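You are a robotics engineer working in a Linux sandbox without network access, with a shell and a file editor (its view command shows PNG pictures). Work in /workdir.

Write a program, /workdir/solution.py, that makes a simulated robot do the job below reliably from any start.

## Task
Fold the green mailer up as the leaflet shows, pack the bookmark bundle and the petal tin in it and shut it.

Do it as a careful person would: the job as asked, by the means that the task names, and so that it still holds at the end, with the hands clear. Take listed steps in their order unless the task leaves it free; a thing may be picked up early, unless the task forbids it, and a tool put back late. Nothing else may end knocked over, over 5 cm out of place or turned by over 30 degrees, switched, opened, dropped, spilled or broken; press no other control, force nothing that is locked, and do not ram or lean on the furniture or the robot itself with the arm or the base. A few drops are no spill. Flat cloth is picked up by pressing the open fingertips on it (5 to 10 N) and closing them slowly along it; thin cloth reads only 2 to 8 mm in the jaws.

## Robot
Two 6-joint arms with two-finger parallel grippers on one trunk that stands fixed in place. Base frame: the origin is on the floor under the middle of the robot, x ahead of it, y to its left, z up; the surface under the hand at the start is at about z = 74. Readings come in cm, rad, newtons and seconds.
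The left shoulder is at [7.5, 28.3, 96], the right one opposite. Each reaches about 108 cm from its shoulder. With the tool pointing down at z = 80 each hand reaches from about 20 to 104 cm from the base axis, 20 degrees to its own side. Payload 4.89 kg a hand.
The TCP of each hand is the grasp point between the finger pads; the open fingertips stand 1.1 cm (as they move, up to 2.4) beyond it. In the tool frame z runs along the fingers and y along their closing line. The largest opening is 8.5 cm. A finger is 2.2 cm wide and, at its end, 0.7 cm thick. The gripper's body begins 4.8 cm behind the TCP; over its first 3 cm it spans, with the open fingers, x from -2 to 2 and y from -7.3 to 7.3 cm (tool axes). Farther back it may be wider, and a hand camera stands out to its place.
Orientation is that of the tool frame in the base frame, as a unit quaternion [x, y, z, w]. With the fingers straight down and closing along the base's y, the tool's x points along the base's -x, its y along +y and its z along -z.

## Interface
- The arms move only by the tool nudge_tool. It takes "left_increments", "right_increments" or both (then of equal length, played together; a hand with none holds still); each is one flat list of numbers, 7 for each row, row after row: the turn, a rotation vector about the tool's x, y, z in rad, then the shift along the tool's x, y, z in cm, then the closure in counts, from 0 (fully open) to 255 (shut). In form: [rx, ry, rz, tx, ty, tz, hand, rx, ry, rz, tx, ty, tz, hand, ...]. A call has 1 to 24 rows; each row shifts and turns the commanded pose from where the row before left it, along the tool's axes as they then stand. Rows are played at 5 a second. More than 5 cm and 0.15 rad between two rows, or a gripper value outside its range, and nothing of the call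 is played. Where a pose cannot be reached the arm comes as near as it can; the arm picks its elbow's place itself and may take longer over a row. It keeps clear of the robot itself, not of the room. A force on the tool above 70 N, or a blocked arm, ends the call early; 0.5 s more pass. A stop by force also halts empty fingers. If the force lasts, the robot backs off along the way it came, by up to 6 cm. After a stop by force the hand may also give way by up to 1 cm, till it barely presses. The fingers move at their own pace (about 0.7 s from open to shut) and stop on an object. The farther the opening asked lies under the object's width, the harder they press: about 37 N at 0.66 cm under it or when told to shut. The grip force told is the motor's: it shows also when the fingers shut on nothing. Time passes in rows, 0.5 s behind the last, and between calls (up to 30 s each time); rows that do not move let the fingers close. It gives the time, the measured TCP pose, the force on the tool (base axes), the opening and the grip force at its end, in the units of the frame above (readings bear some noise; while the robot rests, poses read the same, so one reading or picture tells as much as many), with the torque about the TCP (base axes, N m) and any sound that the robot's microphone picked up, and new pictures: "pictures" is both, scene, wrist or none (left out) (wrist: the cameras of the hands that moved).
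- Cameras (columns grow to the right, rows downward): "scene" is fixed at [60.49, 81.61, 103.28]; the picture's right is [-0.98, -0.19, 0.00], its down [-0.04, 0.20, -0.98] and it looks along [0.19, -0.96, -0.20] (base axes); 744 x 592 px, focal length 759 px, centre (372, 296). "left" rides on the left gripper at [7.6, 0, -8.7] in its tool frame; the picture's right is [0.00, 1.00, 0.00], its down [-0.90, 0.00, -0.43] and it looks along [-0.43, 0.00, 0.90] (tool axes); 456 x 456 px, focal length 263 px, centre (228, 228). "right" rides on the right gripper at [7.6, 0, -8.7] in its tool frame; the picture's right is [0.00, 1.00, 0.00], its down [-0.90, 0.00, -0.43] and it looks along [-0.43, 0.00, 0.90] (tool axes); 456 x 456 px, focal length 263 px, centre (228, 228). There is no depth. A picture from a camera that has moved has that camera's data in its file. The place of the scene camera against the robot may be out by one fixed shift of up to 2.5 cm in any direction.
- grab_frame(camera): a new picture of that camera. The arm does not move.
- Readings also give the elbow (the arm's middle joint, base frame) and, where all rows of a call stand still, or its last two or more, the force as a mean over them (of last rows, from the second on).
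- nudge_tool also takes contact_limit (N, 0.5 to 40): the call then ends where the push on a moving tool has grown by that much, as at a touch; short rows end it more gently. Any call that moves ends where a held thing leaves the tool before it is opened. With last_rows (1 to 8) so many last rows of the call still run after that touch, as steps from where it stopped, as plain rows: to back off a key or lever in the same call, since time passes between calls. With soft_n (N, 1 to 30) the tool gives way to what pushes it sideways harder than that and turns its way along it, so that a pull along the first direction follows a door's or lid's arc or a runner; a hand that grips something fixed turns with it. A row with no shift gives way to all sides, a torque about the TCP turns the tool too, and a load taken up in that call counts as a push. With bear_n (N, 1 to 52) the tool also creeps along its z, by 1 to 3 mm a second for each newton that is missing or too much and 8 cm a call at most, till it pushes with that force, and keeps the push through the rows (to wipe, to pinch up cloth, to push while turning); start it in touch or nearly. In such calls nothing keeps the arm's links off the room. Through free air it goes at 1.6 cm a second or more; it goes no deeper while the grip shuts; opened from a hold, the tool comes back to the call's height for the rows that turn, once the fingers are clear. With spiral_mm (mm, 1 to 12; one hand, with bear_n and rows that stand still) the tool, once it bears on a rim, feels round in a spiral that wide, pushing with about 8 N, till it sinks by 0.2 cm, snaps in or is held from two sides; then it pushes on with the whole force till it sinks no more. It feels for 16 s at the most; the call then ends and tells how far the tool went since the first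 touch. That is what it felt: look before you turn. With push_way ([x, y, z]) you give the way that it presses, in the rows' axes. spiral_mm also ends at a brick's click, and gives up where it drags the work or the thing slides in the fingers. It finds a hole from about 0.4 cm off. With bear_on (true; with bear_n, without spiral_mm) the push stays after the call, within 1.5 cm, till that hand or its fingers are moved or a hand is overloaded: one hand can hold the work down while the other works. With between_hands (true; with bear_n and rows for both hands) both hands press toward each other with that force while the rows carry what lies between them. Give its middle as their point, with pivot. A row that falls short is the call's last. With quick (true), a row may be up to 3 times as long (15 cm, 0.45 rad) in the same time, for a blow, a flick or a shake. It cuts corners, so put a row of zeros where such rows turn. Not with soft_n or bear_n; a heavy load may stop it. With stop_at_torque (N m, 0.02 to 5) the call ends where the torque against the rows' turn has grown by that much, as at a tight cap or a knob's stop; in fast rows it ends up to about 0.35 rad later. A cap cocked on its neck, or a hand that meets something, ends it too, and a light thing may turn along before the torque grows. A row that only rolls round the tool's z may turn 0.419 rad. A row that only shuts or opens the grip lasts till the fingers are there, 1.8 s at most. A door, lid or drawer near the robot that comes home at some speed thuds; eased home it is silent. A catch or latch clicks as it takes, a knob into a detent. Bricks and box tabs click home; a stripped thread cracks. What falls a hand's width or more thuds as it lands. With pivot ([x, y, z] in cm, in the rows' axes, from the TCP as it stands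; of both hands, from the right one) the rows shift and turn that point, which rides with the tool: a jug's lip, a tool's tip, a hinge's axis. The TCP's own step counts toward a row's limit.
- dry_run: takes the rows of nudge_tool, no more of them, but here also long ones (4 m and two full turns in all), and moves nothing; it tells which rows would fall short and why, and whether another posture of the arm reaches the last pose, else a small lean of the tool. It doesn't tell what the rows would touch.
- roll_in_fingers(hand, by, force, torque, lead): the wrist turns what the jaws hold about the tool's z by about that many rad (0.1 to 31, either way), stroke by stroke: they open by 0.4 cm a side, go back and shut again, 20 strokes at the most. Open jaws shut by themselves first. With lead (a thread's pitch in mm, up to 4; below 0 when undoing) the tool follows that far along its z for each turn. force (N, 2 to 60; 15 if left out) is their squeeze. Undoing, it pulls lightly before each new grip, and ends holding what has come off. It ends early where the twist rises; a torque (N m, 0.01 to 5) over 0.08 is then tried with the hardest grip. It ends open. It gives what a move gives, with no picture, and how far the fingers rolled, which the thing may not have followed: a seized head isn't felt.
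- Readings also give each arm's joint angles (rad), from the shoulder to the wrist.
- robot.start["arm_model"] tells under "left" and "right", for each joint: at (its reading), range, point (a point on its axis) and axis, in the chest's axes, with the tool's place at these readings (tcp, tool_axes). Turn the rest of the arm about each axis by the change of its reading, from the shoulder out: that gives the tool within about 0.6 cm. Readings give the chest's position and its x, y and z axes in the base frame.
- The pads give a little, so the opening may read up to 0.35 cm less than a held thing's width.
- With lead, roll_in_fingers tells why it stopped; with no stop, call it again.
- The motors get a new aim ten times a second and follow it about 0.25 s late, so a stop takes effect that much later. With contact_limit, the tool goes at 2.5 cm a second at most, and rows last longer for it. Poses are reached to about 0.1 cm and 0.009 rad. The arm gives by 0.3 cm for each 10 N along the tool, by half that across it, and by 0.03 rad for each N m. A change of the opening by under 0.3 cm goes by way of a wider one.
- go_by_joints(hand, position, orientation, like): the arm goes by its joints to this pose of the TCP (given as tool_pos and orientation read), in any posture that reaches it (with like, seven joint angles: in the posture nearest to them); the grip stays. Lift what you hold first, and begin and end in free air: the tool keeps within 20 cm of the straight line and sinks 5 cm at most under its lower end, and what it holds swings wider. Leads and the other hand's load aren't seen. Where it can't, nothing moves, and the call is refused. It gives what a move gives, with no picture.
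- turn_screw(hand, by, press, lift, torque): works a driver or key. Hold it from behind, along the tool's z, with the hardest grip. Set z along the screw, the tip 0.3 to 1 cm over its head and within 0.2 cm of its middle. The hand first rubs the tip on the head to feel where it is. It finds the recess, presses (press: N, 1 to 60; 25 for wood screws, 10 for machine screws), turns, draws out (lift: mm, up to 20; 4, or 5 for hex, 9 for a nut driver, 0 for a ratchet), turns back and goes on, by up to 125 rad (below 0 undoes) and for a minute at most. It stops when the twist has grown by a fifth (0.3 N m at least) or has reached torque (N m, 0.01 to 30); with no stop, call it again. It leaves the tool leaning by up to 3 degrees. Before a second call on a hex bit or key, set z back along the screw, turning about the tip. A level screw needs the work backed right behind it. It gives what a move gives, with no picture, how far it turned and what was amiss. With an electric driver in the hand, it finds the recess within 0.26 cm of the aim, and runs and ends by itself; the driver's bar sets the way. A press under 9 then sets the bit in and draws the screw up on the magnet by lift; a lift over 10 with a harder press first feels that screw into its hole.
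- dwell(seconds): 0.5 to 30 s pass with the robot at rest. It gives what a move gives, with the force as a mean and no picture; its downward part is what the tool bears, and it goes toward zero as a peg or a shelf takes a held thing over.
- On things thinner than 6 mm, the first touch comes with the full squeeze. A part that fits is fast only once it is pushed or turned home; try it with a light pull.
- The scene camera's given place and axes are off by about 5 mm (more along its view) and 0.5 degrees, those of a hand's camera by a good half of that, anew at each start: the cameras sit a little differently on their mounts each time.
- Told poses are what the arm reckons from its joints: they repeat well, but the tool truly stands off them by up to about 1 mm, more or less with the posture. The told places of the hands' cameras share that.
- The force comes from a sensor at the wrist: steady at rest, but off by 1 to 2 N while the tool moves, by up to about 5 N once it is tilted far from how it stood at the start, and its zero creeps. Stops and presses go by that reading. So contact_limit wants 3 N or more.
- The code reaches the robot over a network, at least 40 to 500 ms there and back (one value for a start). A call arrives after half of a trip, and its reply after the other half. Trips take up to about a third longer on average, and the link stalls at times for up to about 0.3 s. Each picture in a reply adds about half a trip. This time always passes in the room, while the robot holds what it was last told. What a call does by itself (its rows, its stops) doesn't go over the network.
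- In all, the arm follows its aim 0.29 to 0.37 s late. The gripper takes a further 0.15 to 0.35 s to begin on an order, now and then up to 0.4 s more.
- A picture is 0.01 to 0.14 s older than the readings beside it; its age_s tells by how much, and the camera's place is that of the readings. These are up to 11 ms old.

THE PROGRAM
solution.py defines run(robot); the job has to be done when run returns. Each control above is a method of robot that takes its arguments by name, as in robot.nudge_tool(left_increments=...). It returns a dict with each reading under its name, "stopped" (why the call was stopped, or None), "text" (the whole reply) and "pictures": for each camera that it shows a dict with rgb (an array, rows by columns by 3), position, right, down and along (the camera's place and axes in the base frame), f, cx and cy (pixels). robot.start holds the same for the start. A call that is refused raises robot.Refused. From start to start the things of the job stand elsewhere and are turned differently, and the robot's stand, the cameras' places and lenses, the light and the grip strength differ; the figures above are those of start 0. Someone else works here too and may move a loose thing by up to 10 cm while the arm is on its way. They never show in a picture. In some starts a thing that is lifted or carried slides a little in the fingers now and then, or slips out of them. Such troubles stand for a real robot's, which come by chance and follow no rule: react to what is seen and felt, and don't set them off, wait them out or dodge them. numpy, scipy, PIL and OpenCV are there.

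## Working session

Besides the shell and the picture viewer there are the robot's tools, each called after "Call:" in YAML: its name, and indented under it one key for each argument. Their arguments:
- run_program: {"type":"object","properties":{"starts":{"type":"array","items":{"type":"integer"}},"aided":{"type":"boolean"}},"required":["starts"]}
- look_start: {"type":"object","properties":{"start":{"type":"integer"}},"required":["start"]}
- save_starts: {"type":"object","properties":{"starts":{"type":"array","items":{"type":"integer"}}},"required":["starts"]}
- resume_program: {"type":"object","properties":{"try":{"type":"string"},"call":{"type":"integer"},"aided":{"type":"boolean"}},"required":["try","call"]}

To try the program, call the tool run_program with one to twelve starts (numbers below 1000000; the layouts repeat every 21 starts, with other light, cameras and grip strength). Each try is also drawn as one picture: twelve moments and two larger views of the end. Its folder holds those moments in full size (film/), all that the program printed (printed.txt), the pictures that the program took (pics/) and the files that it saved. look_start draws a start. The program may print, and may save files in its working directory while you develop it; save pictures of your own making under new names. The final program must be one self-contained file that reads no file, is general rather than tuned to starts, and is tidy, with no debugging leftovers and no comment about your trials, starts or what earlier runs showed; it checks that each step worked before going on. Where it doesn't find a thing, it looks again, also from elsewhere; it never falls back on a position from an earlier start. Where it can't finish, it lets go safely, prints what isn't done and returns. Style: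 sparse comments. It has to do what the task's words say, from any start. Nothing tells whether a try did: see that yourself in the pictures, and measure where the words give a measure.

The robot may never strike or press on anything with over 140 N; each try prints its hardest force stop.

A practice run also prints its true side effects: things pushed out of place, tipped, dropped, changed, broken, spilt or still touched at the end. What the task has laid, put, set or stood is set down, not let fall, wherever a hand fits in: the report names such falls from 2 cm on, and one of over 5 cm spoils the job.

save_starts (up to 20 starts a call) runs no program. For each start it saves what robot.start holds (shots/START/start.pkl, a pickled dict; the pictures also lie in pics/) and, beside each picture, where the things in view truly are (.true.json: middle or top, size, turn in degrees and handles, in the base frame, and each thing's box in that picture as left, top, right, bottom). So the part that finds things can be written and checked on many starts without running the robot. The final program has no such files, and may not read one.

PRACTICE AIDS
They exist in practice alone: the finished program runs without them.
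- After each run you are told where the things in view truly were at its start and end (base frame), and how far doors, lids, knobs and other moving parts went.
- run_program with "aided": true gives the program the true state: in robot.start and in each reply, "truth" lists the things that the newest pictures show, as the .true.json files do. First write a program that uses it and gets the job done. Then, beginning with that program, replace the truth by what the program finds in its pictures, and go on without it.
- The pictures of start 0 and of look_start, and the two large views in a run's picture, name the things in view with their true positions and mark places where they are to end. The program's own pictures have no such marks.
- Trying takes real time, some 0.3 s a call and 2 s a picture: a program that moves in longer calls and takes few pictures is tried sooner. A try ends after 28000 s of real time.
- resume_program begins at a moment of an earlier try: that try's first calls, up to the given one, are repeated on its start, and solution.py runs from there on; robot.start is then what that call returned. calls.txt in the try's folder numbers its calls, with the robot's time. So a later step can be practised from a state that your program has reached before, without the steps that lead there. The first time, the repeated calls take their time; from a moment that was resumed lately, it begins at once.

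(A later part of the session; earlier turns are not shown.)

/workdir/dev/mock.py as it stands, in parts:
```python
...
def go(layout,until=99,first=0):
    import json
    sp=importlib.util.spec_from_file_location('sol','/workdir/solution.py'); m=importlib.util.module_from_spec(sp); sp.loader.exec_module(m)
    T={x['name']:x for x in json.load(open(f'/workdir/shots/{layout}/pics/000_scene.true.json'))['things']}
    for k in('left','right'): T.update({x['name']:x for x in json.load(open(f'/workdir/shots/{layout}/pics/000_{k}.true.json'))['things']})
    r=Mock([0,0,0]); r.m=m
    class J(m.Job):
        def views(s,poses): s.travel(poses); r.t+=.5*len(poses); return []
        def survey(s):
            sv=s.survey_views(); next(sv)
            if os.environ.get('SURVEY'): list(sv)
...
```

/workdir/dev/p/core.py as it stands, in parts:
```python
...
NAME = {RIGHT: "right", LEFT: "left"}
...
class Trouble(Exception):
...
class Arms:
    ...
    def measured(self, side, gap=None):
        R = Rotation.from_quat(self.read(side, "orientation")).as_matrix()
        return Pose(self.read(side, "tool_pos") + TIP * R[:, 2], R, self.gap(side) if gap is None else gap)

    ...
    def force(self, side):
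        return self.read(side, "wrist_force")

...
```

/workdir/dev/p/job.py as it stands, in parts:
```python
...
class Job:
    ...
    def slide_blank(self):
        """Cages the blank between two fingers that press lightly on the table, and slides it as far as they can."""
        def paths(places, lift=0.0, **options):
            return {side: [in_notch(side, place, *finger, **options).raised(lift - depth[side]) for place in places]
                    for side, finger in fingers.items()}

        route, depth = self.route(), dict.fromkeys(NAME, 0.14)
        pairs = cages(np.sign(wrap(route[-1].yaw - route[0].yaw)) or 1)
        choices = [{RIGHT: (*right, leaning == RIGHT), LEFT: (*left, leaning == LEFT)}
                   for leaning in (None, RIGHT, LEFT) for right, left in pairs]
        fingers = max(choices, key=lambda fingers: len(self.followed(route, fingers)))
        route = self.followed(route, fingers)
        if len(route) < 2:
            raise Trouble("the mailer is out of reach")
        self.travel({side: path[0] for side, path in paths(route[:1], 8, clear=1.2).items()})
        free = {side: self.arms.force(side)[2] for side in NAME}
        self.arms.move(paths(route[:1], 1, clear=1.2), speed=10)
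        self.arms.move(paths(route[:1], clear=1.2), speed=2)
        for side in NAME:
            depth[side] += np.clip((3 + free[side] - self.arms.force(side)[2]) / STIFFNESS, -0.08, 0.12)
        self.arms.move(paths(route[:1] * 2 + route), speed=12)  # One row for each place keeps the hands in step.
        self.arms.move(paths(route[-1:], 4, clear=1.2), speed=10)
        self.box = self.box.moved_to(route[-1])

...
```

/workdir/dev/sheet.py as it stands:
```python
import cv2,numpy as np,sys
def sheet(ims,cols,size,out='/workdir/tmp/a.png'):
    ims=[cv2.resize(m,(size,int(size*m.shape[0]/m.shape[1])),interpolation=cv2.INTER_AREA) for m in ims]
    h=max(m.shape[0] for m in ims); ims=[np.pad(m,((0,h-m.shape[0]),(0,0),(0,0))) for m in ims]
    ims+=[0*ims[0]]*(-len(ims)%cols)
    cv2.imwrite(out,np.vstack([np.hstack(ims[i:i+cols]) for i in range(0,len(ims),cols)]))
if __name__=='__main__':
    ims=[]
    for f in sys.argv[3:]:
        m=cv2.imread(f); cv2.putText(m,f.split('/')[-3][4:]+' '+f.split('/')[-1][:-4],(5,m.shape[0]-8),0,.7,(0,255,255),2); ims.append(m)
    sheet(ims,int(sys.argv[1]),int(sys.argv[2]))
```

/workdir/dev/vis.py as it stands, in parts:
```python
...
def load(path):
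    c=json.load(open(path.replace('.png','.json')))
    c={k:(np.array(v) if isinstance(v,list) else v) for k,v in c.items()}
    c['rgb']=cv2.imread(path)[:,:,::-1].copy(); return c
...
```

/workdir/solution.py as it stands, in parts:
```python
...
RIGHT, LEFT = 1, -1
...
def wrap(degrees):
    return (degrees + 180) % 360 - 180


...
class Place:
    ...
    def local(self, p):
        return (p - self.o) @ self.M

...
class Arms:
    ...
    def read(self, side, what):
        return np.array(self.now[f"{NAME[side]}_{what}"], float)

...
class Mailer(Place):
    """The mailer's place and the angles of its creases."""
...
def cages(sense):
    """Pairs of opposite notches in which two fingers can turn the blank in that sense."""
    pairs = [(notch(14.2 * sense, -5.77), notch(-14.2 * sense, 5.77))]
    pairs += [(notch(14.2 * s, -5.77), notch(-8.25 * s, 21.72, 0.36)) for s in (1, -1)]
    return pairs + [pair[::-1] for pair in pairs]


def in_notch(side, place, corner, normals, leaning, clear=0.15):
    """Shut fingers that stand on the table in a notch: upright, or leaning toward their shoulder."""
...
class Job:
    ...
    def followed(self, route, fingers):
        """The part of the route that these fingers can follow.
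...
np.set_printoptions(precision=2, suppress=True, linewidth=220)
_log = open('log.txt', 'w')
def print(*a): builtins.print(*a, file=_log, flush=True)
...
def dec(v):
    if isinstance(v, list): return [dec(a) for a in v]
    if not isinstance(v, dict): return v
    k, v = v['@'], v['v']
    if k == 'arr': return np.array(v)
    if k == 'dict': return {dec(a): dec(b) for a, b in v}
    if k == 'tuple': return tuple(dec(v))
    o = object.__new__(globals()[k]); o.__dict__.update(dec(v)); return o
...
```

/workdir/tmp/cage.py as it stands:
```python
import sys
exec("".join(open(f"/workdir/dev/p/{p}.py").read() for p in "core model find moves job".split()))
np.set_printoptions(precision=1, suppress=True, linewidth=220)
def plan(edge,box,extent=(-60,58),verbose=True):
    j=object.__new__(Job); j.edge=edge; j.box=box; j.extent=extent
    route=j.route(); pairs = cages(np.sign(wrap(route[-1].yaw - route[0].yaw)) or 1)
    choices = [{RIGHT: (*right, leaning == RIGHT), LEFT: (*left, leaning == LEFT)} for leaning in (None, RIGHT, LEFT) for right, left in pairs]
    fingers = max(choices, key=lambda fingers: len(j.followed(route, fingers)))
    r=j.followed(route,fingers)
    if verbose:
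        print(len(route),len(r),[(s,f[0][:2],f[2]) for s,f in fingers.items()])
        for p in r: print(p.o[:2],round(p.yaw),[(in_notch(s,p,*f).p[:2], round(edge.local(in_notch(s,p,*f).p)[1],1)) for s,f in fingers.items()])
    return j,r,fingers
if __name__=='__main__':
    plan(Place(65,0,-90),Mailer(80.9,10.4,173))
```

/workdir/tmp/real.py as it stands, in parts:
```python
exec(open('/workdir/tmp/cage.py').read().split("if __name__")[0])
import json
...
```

```bash
cd /workdir; cat tmp/real.py; cat > tmp/s3.py <<'E'
import sys, json, types
src=open('/workdir/solution.py').read().replace("open('log.txt', 'w')","sys.stdout")
g={'__name__':'m'}; exec(src,g); globals().update(g)
d=dec(json.load(open('runs/071_start3/ck_2.json'))['state'])
j=object.__new__(Job); j.__dict__.update(d)
j.box=Mailer(72.6,2.0,-23)
route=j.route(); pairs=cages(np.sign(wrap(route[-1].yaw-route[0].yaw)) or 1)
choices=[{RIGHT:(*r,l==RIGHT),LEFT:(*le,l==LEFT)} for l in (None,RIGHT,LEFT) for r,le in pairs]
f=max(choices,key=lambda f:len(j.followed(route,f)))
r=j.followed(route,f); print(len(route),len(r),j.edge.o,j.edge.yaw,{s:(f[s][0],f[s][2]) for s in f})
for i,p in enumerate(r):
    t={s:in_notch(s,p,*f[s]) for s in f}
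    print(i,p.o[:2].round(1),round(p.yaw),*[(t[s].p[:2].round(1),j.edge.local(t[s].p)[1].round(1)) for s in f])
E
python3 tmp/s3.py
```

```text
exec(open('/workdir/tmp/cage.py').read().split("if __name__")[0])
import json
EDGE={2:65,10:64.5,12:64.5,16:65}
for l in range(21):
    T={x['name']:x for x in json.load(open(f'/workdir/shots/{l}/pics/000_scene.true.json'))['things']}; t=T['green mailer']
    edge=Place(EDGE.get(l,59.5),0,-90) if l!=7 else Place(42.4,-42.1,-134.8); ext=((-50,68) if l in(3,6,8,10,12,13,15,16,20) else (-60,58)) if l!=7 else(-70,49)
    box=Mailer(*t['centre'][:2],t['yaw']); out=[]
    for k in range(10):
        j,r,f=plan(edge,box,ext,False)
        if j.at_the_edge() or len(r)<2: break
        box=box.moved_to(r[-1]); out.append('%s%d/%.0f'%(''.join('%d%s'%(g[0][0],'L' if g[2] else ',') for g in f.values()),wrap(box.yaw-edge.yaw),min(edge.local(in_notch(s,p,*g).p)[1] for p in r for s,g in f.items())))
    print(l,j.at_the_edge(),out)
25 25 [59.6   0.42 74.  ] -89.6 {1: (array([14.2 , -5.77,  0.  ]), False), -1: (array([-8.25, 21.72,  0.  ]), False)}
0 [72.6  2. ] -23 (array([ 84.1, -10.6]), np.float64(24.4)) (array([72.5, 26.2]), np.float64(13.0))
1 [72.7  2. ] -23 (array([ 84.2, -10.6]), np.float64(24.5)) (array([72.6, 26.1]), np.float64(13.2))
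2 [72.5  2.1] -26 (array([ 83.3, -11.1]), np.float64(23.6)) (array([73.6, 26.2]), np.float64(14.1))
3 [72.3  2.2] -29 (array([ 82.4, -11.5]), np.float64(22.7)) (array([74.5, 26.1]), np.float64(15.1))
4 [72.1  2.3] -32 (array([ 81.4, -11.9]), np.float64(21.7)) (array([75.5, 26.1]), np.float64(16.1))
5 [71.9  2.4] -35 (array([ 80.4, -12.2]), np.float64(20.8)) (array([76.5, 26. ]), np.float64(17.1))
6 [71.7  2.6] -38 (array([ 79.4, -12.5]), np.float64(19.8)) (array([77.6, 25.9]), np.float64(18.2))
7 [71.5  2.7] -41 (array([ 78.4, -12.7]), np.float64(18.7)) (array([78.6, 25.8]), np.float64(19.2))
8 [71.3  2.9] -44 (array([ 77.4, -12.8]), np.float64(17.7)) (array([79.7, 25.6]), np.float64(20.2))
9 [71.1  3.1] -47 (array([ 76.4, -12.9]), np.float64(16.7)) (array([80.7, 25.3]), np.float64(21.3))
10 [71.   3.3] -50 (array([ 75.4, -12.9]), np.float64(15.7)) (array([81.7, 25. ]), np.float64(22.3))
11 [70.5  3.4] -52 (array([ 74.1, -12.9]), np.float64(14.4)) (array([82.3, 24.6]), np.float64(22.9))
12 [70.   3.6] -55 (array([ 72.8, -12.8]), np.float64(13.1)) (array([82.9, 24.2]), np.float64(23.5))
13 [69.5  3.8] -58 (array([ 71.4, -12.7]), np.float64(11.8)) (array([83.5, 23.8]), np.float64(24.1))
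14 [69.1  4. ] -61 (array([ 70.2, -12.5]), np.float64(10.5)) (array([84.1, 23.2]), np.float64(24.7))
15 [68.6  4.2] -64 (array([ 68.9, -12.3]), np.float64(9.2)) (array([84.6, 22.7]), np.float64(25.2))
16 [68.2  4.4] -67 (array([ 67.6, -12.1]), np.float64(7.9)) (array([85.1, 22.1]), np.float64(25.7))
17 [67.8  4.6] -70 (array([ 66.4, -11.9]), np.float64(6.7)) (array([85.6, 21.4]), np.float64(26.1))
18 [67.3  4.9] -72 (array([ 65.1, -11.7]), np.float64(5.4)) (array([86. , 20.7]), np.float64(26.6))
19 [66.9  5.1] -75 (array([ 63.9, -11.4]), np.float64(4.2)) (array([86.4, 20. ]), np.float64(27.0))
20 [66.5  5.3] -78 (array([ 62.7, -11. ]), np.float64(3.0)) (array([86.8, 19.2]), np.float64(27.3))
21 [66.1  5.5] -81 (array([ 61.5, -10.6]), np.float64(1.8)) (array([87.1, 18.3]), np.float64(27.6))
22 [65.8  5.8] -84 (array([ 60.3, -10.2]), np.float64(0.6)) (array([87.4, 17.5]), np.float64(27.9))
23 [65.4  6. ] -87 (array([59.1, -9.7]), np.float64(-0.5)) (array([87.6, 16.6]), np.float64(28.1))
24 [65.1  6.2] -90 (array([58. , -9.2]), np.float64(-1.6)) (array([87.8, 15.7]), np.float64(28.3))
```

```bash
cd /workdir; ls runs/071_start3/pics | grep png | sed -n 7,14p | xargs; sed -n 24,36p runs/071_start3/calls.txt | xargs; python3 dev/sheet.py 3 460 runs/071_start3/pics/02[67]_*.png runs/071_start3/film/02_86s.png runs/071_start3/pics/03[45]_*.png runs/071_start3/film/01_45s.png
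```

```text
019_left.png 022_right.png 023_left.png 034_right.png 035_left.png 045_right.png 046_left.png 056_right.png
24 57.7 s nudge_tool 25 61.1 s nudge_tool 26 61.2 s grab_frame 27 61.5 s grab_frame 28 66.0 s nudge_tool 29 67.8 s nudge_tool 30 70.0 s nudge_tool 31 73.0 s nudge_tool 32 75.8 s nudge_tool 33 79.4 s nudge_tool 34 79.6 s grab_frame 35 79.8 s grab_frame 36 84.1 s nudge_tool[ WARN:0@0.009] global loadsave.cpp:275 findDecoder imread_('runs/071_start3/pics/02[67]_*.png'): can't open/read file: check file path/integrity
Traceback (most recent call last):
  File "/workdir/dev/sheet.py", line 10, in <module>
    m=cv2.imread(f); cv2.putText(m,f.split('/')[-3][4:]+' '+f.split('/')[-1][:-4],(5,m.shape[0]-8),0,.7,(0,255,255),2); ims.append(m)
                                                                                     ^^^^^^^
AttributeError: 'NoneType' object has no attribute 'shape'
```

View /workdir/tmp/a.png

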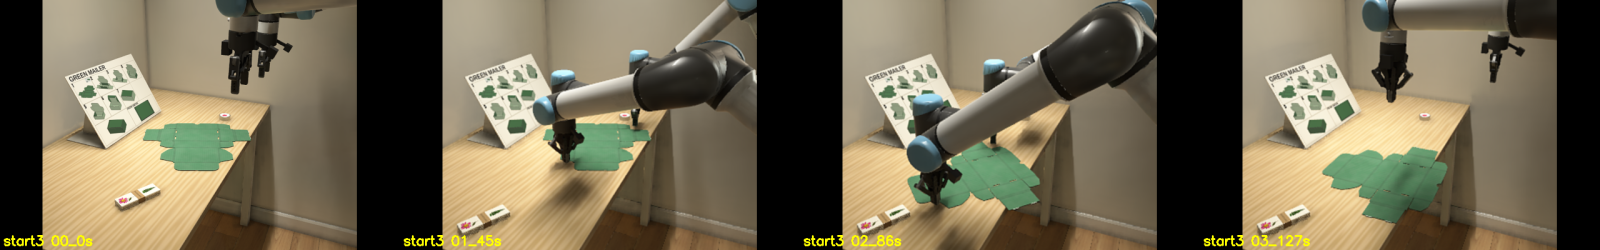

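```bash
cd /workdir; cat > tmp/x.py <<'E'
_move = Arms.move
_n = [0]
def move(s, paths, **o):
    if o.get('speed') == 12 and len(paths) == 2 and len(paths[1]) > 10:
        _n[0] += 1
        if _n[0] == 2:
            for i in range(0, len(paths[1]), 3):
                try: _move(s, {h: p[i:i + 3] for h, p in paths.items()}, **o)
                finally: print(i, *[(s.force(h).round(0), (s.measured(h).p - paths[h][min(i + 2, len(paths[h]) - 1)].p).round(2)) for h in NAME], s.read(-1, 'joint angles').round(2))
            raise Trouble('x')
    return _move(s, paths, **o)
Arms.move = move
E
cd dev; EXTRA=tmp/x.py ./mk "until=3" 071_start3 2
```

```text
resume 071_start3 15
```

Call:
resume_program:
  try: "071_start3"
  call: 15
  aided: true

```text
start 3: the program ran to its end; ended at 81 s after 25 calls; force stops 0; side effects: gift mailer flap is still touched; gift mailer left dust is still touched; picture: runs/072_start3/film.png
truly, at the start (base frame, cm): green mailer middle [80.2, -22.5, 74.1], turned 22.0 degrees; bookmark bundle middle [79.6, 24.1, 74.8], turned 62.0 degrees; green mailer inside top [80.1, -22.1, 74.3], turned 22.0 degrees; petal tin middle [75.2, -43.4, 74.9], turned 10.0 degrees; green mailer left inner wall middle [63.0, -29.6, 74.1], turned to 0.0 degrees (shut 90.0, open 0.0); green mailer left wall top middle [65.9, -28.4, 74.1], turned to 0.0 degrees (shut 90.0, open 0.0); green mailer left outer wall middle [68.9, -27.1, 74.1], turned to -0.0 degrees (shut 90.0, open 0.0); green mailer left front ear middle [72.8, -34.6, 74.1], turned to -0.0 degrees (shut 90.0, open 0.0); green mailer left back ear middle [66.4, -19.1, 74.1], turned to 0.0 degrees (shut 90.0, open 0.0); green mailer tuck flap middle [70.8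, 0.6, 74.1], turned to -0.0 degrees (shut 90.0, open 0.0); green mailer left lid wing middle [64.2, -10.7, 74.1], turned to 0.0 degrees (shut 90.0, open 0.0); green mailer front wall middle [83.5, -30.4, 74.1], turned to 0.0 degrees (shut 90.0, open 0.0); green mailer back wall middle [77.0, -14.6, 74.1], turned to -0.0 degrees (shut 90.0, open 0.0); green mailer lid middle [73.8, -6.8, 74.1], turned to -0.0 degrees (shut 90.0, open 0.0); green mailer right lid wing middle [83.3, -2.8, 74.1], turned to 0.0 degrees (shut 90.0, open 0.0)
truly, at the end (base frame, cm): green mailer middle [65.0, 6.4, 74.1], turned -88.0 degrees; bookmark bundle middle [87.2, 38.8, 74.8], turned 63.0 degrees; green mailer inside top [65.4, 6.4, 74.3], turned -88.0 degrees; petal tin middle [75.2, -43.4, 74.9], turned 10.0 degrees; green mailer right front ear middle [56.9, -5.3, 74.1], turned to -0.8 degrees (shut 90.0, open 0.0); green mailer left lid wing middle [81.7, 17.2, 74.2], turned to 0.0 degrees (shut 90.0, open 0.0); green mailer right wall top middle [65.5, -9.1, 74.1], turned to 0.0 degrees (shut 90.0, open 0.0); green mailer right outer wall middle [65.4, -5.9, 74.1], turned to 0.0 degrees (shut 90.0, open 0.0); green mailer right inner wall middle [65.6, -12.3, 74.2], turned to 0.0 degrees (shut 90.0, open 0.0); green mailer tuck flap middle [90.0, 7.1, 74.2], turned to 0.1 degrees (shut 90.0, open 0.0); green mailer lid middle [82.0, 6.9, 74.2], turned to -0.0 degrees (shut 90.0, open 0.0); green mailer left back ear middle [73.1, 18.1, 74.2], turned to 0.0 degrees (shut 90.0, open 0.0); green mailer front wall middle [56.5, 6.1, 74.1], turned to 0.0 degrees (shut 90.0, open 0.0); green mailer right back ear middle [73.8, -4.8, 74.1], turned to 0.0 degrees (shut 90.0, open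 0.0); green mailer back wall middle [73.6, 6.6, 74.1], turned to 0.0 degrees (shut 90.0, open 0.0); green mailer right lid wing middle [82.3, -3.4, 74.2], turned to 0.0 degrees (shut 90.0, open 0.0)
truly, parts that move: green mailer left inner wall turns from 90 (shut) to 0 (open) degrees: 0 at the start, 0 to 0 on the way, 0 at the end; green mailer left wall top turns from 90 (shut) to 0 (open) degrees: 0 at the start, 0 to 0.1 on the way, 0.1 at the end; green mailer left outer wall turns from 90 (shut) to 0 (open) degrees: -0 at the start, -0.2 to -0 on the way, -0.2 at the end; green mailer left front ear turns from 90 (shut) to 0 (open) degrees: -0 at the start, -0.1 to -0 on the way, -0.1 at the end; green mailer left back ear turns from 90 (shut) to 0 (open) degrees: 0 at the start, 0 to 0 on the way, 0 at the end; green mailer tuck flap turns from 90 (shut) to 0 (open) degrees: -0 at the start, -0 to 0.1 on the way, 0.1 at the end; green mailer left lid wing turns from 90 (shut) to 0 (open) degrees: 0 at the start, 0 to 0 on the way, 0 at the end; green mailer front wall turns from 90 (shut) to 0 (open) degrees: 0 at the start, 0 to 0.1 on the way, 0 at the end
```

```bash
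cd /workdir; sed -E 's/array//g; s/ +/ /g' runs/072*/log.txt | cut -c1-220
```

```text
#18 39s blank M 80.2 -22.5 0.0 22 t0 | | err 0.26 -0.16 0.4 
#24 57s cage (([-16., -8.]), 0) (([11., 23.]), 0) to [72.67 1.99] -24
#27 61s blank M 72.6 2.1 0.1 -23 t0 | | err 0.23 -0.08 0.5 
0 (([ 1., -3., 4.]), ([-0.04, 0.05, 0.26])) (([0., 1., 2.]), ([-0.06, 0.07, 0.14])) [ 0.04 0.74 0. 1.6 2.33 1.57 -0.21]
3 (([3., 2., 4.]), ([-0.03, 0.13, 0.27])) (([-3., 0., 3.]), ([-0.08, 0.09, 0.16])) [ 0.04 0.76 0. 1.53 2.3 1.57 -0.21]
6 (([3., 1., 5.]), ([0.03, 0.08, 0.27])) (([-3., 1., 5.]), ([-0.07, 0.06, 0.15])) [ 0.04 0.82 0. 1.43 2.24 1.57 -0.2 ]
9 (([3., 0., 5.]), ([-0.04, 0.08, 0.26])) (([-2., 1., 3.]), ([-0.08, 0.04, 0.16])) [ 0.04 0.87 0. 1.32 2.19 1.57 -0.2 ]
12 (([3., 0., 5.]), ([0.01, 0.03, 0.26])) (([-2., 1., 2.]), ([-0.09, 0.04, 0.18])) [ 0.05 0.93 0. 1.21 2.13 1.57 -0.19]
15 (([ 4., -1., 5.]), ([0.03, 0.01, 0.24])) (([-1., 2., 2.]), ([-0.11, 0.02, 0.16])) [ 0.07 0.97 0. 1.12 2.09 1.57 -0.18]
18 (([ 4., -0., 6.]), ([0.04, 0.02, 0.27])) (([-2., 2., 3.]), ([-0.09, 0.04, 0.13])) [ 0.09 1.02 0. 1.02 2.04 1.57 -0.18]
21 (([ 4., -1., 5.]), ([-0.02, 0. , 0.25])) (([-2., 4., 4.]), ([-0.07, 0.12, 0.16])) [ 0.12 1.06 0. 0.93 1.99 1.58 -0.18]
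24 (([ 4., -0., 6.]), ([-0.02, -0.05, 0.27])) (([-0., 4., 5.]), ([-0.09, 0.13, 0.15])) [ 0.14 1.1 0. 0.85 1.95 1.58 -0.18]
27 (([ 0., -0., 0.]), ([-0.1 , 0.05, 0.08])) (([-1., 5., 5.]), ([-0.08, 0.09, 0.16])) [ 0.16 1.12 0. 0.82 1.94 1.58 -0.17]
#40 81s TROUBLE Trouble('x') move:1617 < slide_blank:1167 < slide_blank:1587 < bring_blank:1184 < run:1602
```

```bash
cd /workdir; grep -H -B2 -A2 "passed its limit" runs/0[4-7]*/log.txt | grep -E "blank M|cage|NOTE" | sed -E 's/array//g; s/ +/ /g; s/runs.//; s/log.txt//; s/the force on the tool passed its limit//; s/\(the readings.*//' | cut -c1-150 | tail -32; cat runs/069_start2/log.txt runs/070_start2/log.txt | sed -E 's/array//g; s/ +/ /g' | cut -c1-180 | head -40
```

```text
046_start50/: #170 NOTE stopped in row 5 (left hand):  at 75 N 
046_start50/- #183 NOTE heard: click, click
047_start45/: #198 NOTE stopped in row 8 (left hand):  at 88 N 
048_start43/-#18 36s blank M 86.4 2.2 0.0 129 t0 | | err -0.27 0.18 0.1 
048_start43/: #20 NOTE stopped in row 5 (left hand):  at 70 N 
048_start43/-#24 48s blank M 86.4 2.0 0.1 129 t0 | | err -0.25 0.18 0.2 
048_start43/-#29 66s cage (([-11., 23.]), 0) (([17., -8.]), 0) to [73.51 10.6 ] 192
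061_start139/: #115 NOTE stopped in row 21 (left hand):  at 70 N 
068_start2/-#30 62s cage (([-11., 23.]), 0) (([17., -8.]), 0) to [80.33 9.93] 175
068_start2/-#33 66s blank M 80.8 10.1 0.1 173 t0 | | err -0.46 0.19 0.1 
068_start2/: #37 NOTE stopped in row 20 (right hand):  at 70 N 
068_start2/-#41 86s blank M 72.2 9.0 0.1 -137 t0 | | err -0.13 -0.15 -1.9 
068_start2/-#46 99s cage (([11., 23.]), 0) (([-16., -8.]), 0) to [70.93 7.47] -115
071_start3/-#24 58s cage (([-16., -8.]), 0) (([11., 23.]), 0) to [72.67 1.99] -24
071_start3/-#27 61s blank M 72.6 2.0 0.1 -23 t0 | | err 0.14 -0.05 0.2 
071_start3/: #31 NOTE stopped in row 12 (left hand):  at 70 N 
071_start3/-#35 79s blank M 70.9 3.3 0.1 -41 t0 | | err 0.43 0.03 -0.3 
071_start3/-#40 93s cage (([16., -8.]), 0) (([-10., 24.]), 0) to [65.06 6.23] -90
#36 74s 17
#39 80s 11 0 R [-4.3 -1.4 6.3] L [ 1.8 -1.4 1.5] ([77.7, 11.0, 74.2], -155.0, 0) None [60.42 -2.58 74. ]
#41 81s 11 1 R [-4.4 -0.2 6.3] L [ 2.6 -1.3 2.1] ([77.5, 11.0, 74.2], -153.0, 0) None [60.7 -3.17 74. ]
#43 82s 11 2 R [-4.2 -0.3 5.8] L [ 2.3 -0.8 1.7] ([77.4, 10.9, 74.2], -152.0, 0) None [60.85 -3.56 74. ]
#45 83s 12 0 R [-4.6 -1.6 6. ] L [ 1.6 -1.6 1.8] ([77.3, 10.8, 74.2], -150.0, 0) None [61.27 -4.23 74. ]
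#47 84s 12 1 R [-3.9 -0.2 5.7] L [ 3.3 -0.4 3.6] ([77.1, 10.8, 74.2], -149.0, 0) None [61.33 -4.51 74. ]
#49 86s 12 2 R [-3.7 -1.2 5. ] L [ 3.5 -1.1 3.8] ([77.0, 10.7, 74.2], -147.0, 0) None [61.78 -5.15 74. ]
#51 87s 13 0 R [-3.8 -1.5 5.3] L [ 2.7 -0.8 3.7] ([76.9, 10.5, 74.2], -145.0, 0) None [62.24 -5.87 74. ]
#53 88s 13 1 R [-3.4 -1. 5. ] L [ 3. -0.9 2.5] ([76.8, 10.4, 74.2], -144.0, 0) None [62.43 -6.22 74. ]
#55 89s 13 2 R [-4.1 -1.3 6.4] L [ 3.3 -1.1 3.5] ([76.6, 10.3, 74.2], -142.0, 0) None [62.81 -6.82 74. ]
#57 90s 14 0 R [-3.8 -1.3 5.5] L [ 3.8 -0.7 4. ] ([76.5, 10.2, 74.2], -141.0, 0) None [63.02 -7.15 74. ]
#59 92s 14 1 R [-4.4 -1.5 6.3] L [ 3.2 -0.8 3.4] ([76.4, 10.1, 74.2], -139.0, 0) None [63.53 -7.71 74. ]
#61 93s 14 2 R [-4.2 -1.7 5.7] L [ 3. -0.3 3.6] ([76.3, 9.9, 74.2], -137.0, 0) None [64.06 -8.35 74. ]
#63 94s 15 0 R [-4.5 -1.5 5.7] L [ 3.4 -0.1 3.2] ([76.2, 9.9, 74.2], -136.0, 0) None [64.28 -8.56 74. ]
#65 95s 15 1 R [-3.4 -1.7 5.3] L [ 3.6 -0.2 3.7] ([76.1, 9.7, 74.2], -134.0, 0) None [64.83 -9.17 74. ]
#67 96s 15 2 R [-4. -1.8 6.3] L [ 3.3 -0.9 3.1] ([76.0, 9.6, 74.2], -133.0, 0) None [65.06 -9.46 74. ]
#69 98s 16 0 R [-3.4 -2.6 6.4] L [ 3.2 -0.8 3.2] ([75.7, 9.5, 74.2], -131.0, 0) None [65.43 -9.93 74. ]
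#71 99s 16 1 R [-4.2 -2.5 5.9] L [ 4. -0.7 3.8] ([75.5, 9.3, 74.2], -129.0, 0) None [ 65.92 -10.48 74. ]
#73 100s 16 2 R [-3.7 -2.8 6.5] L [ 3.6 -0.8 3.3] ([75.2, 9.2, 74.2], -128.0, 0) None [ 65.96 -10.74 74. ]cat: runs/069_start2/log.txt: No such file or directory
```

```bash
cd /workdir/dev; python3 - <<'E'
s=open('p/job.py').read()
old='''        self.arms.move(paths(route[:1] * 2 + route), speed=12)  # One row for each place keeps the hands in step.
'''
new='''        # One row for each place keeps the hands in step.
        self.arms.move(paths(route[:1] * 2 + route), speed=12, contact_limit=30)
'''
assert old in s; open('p/job.py','w').write(s.replace(old,new))
E
./mk "until=3, nocal=True"
```

```text
(no output)
```

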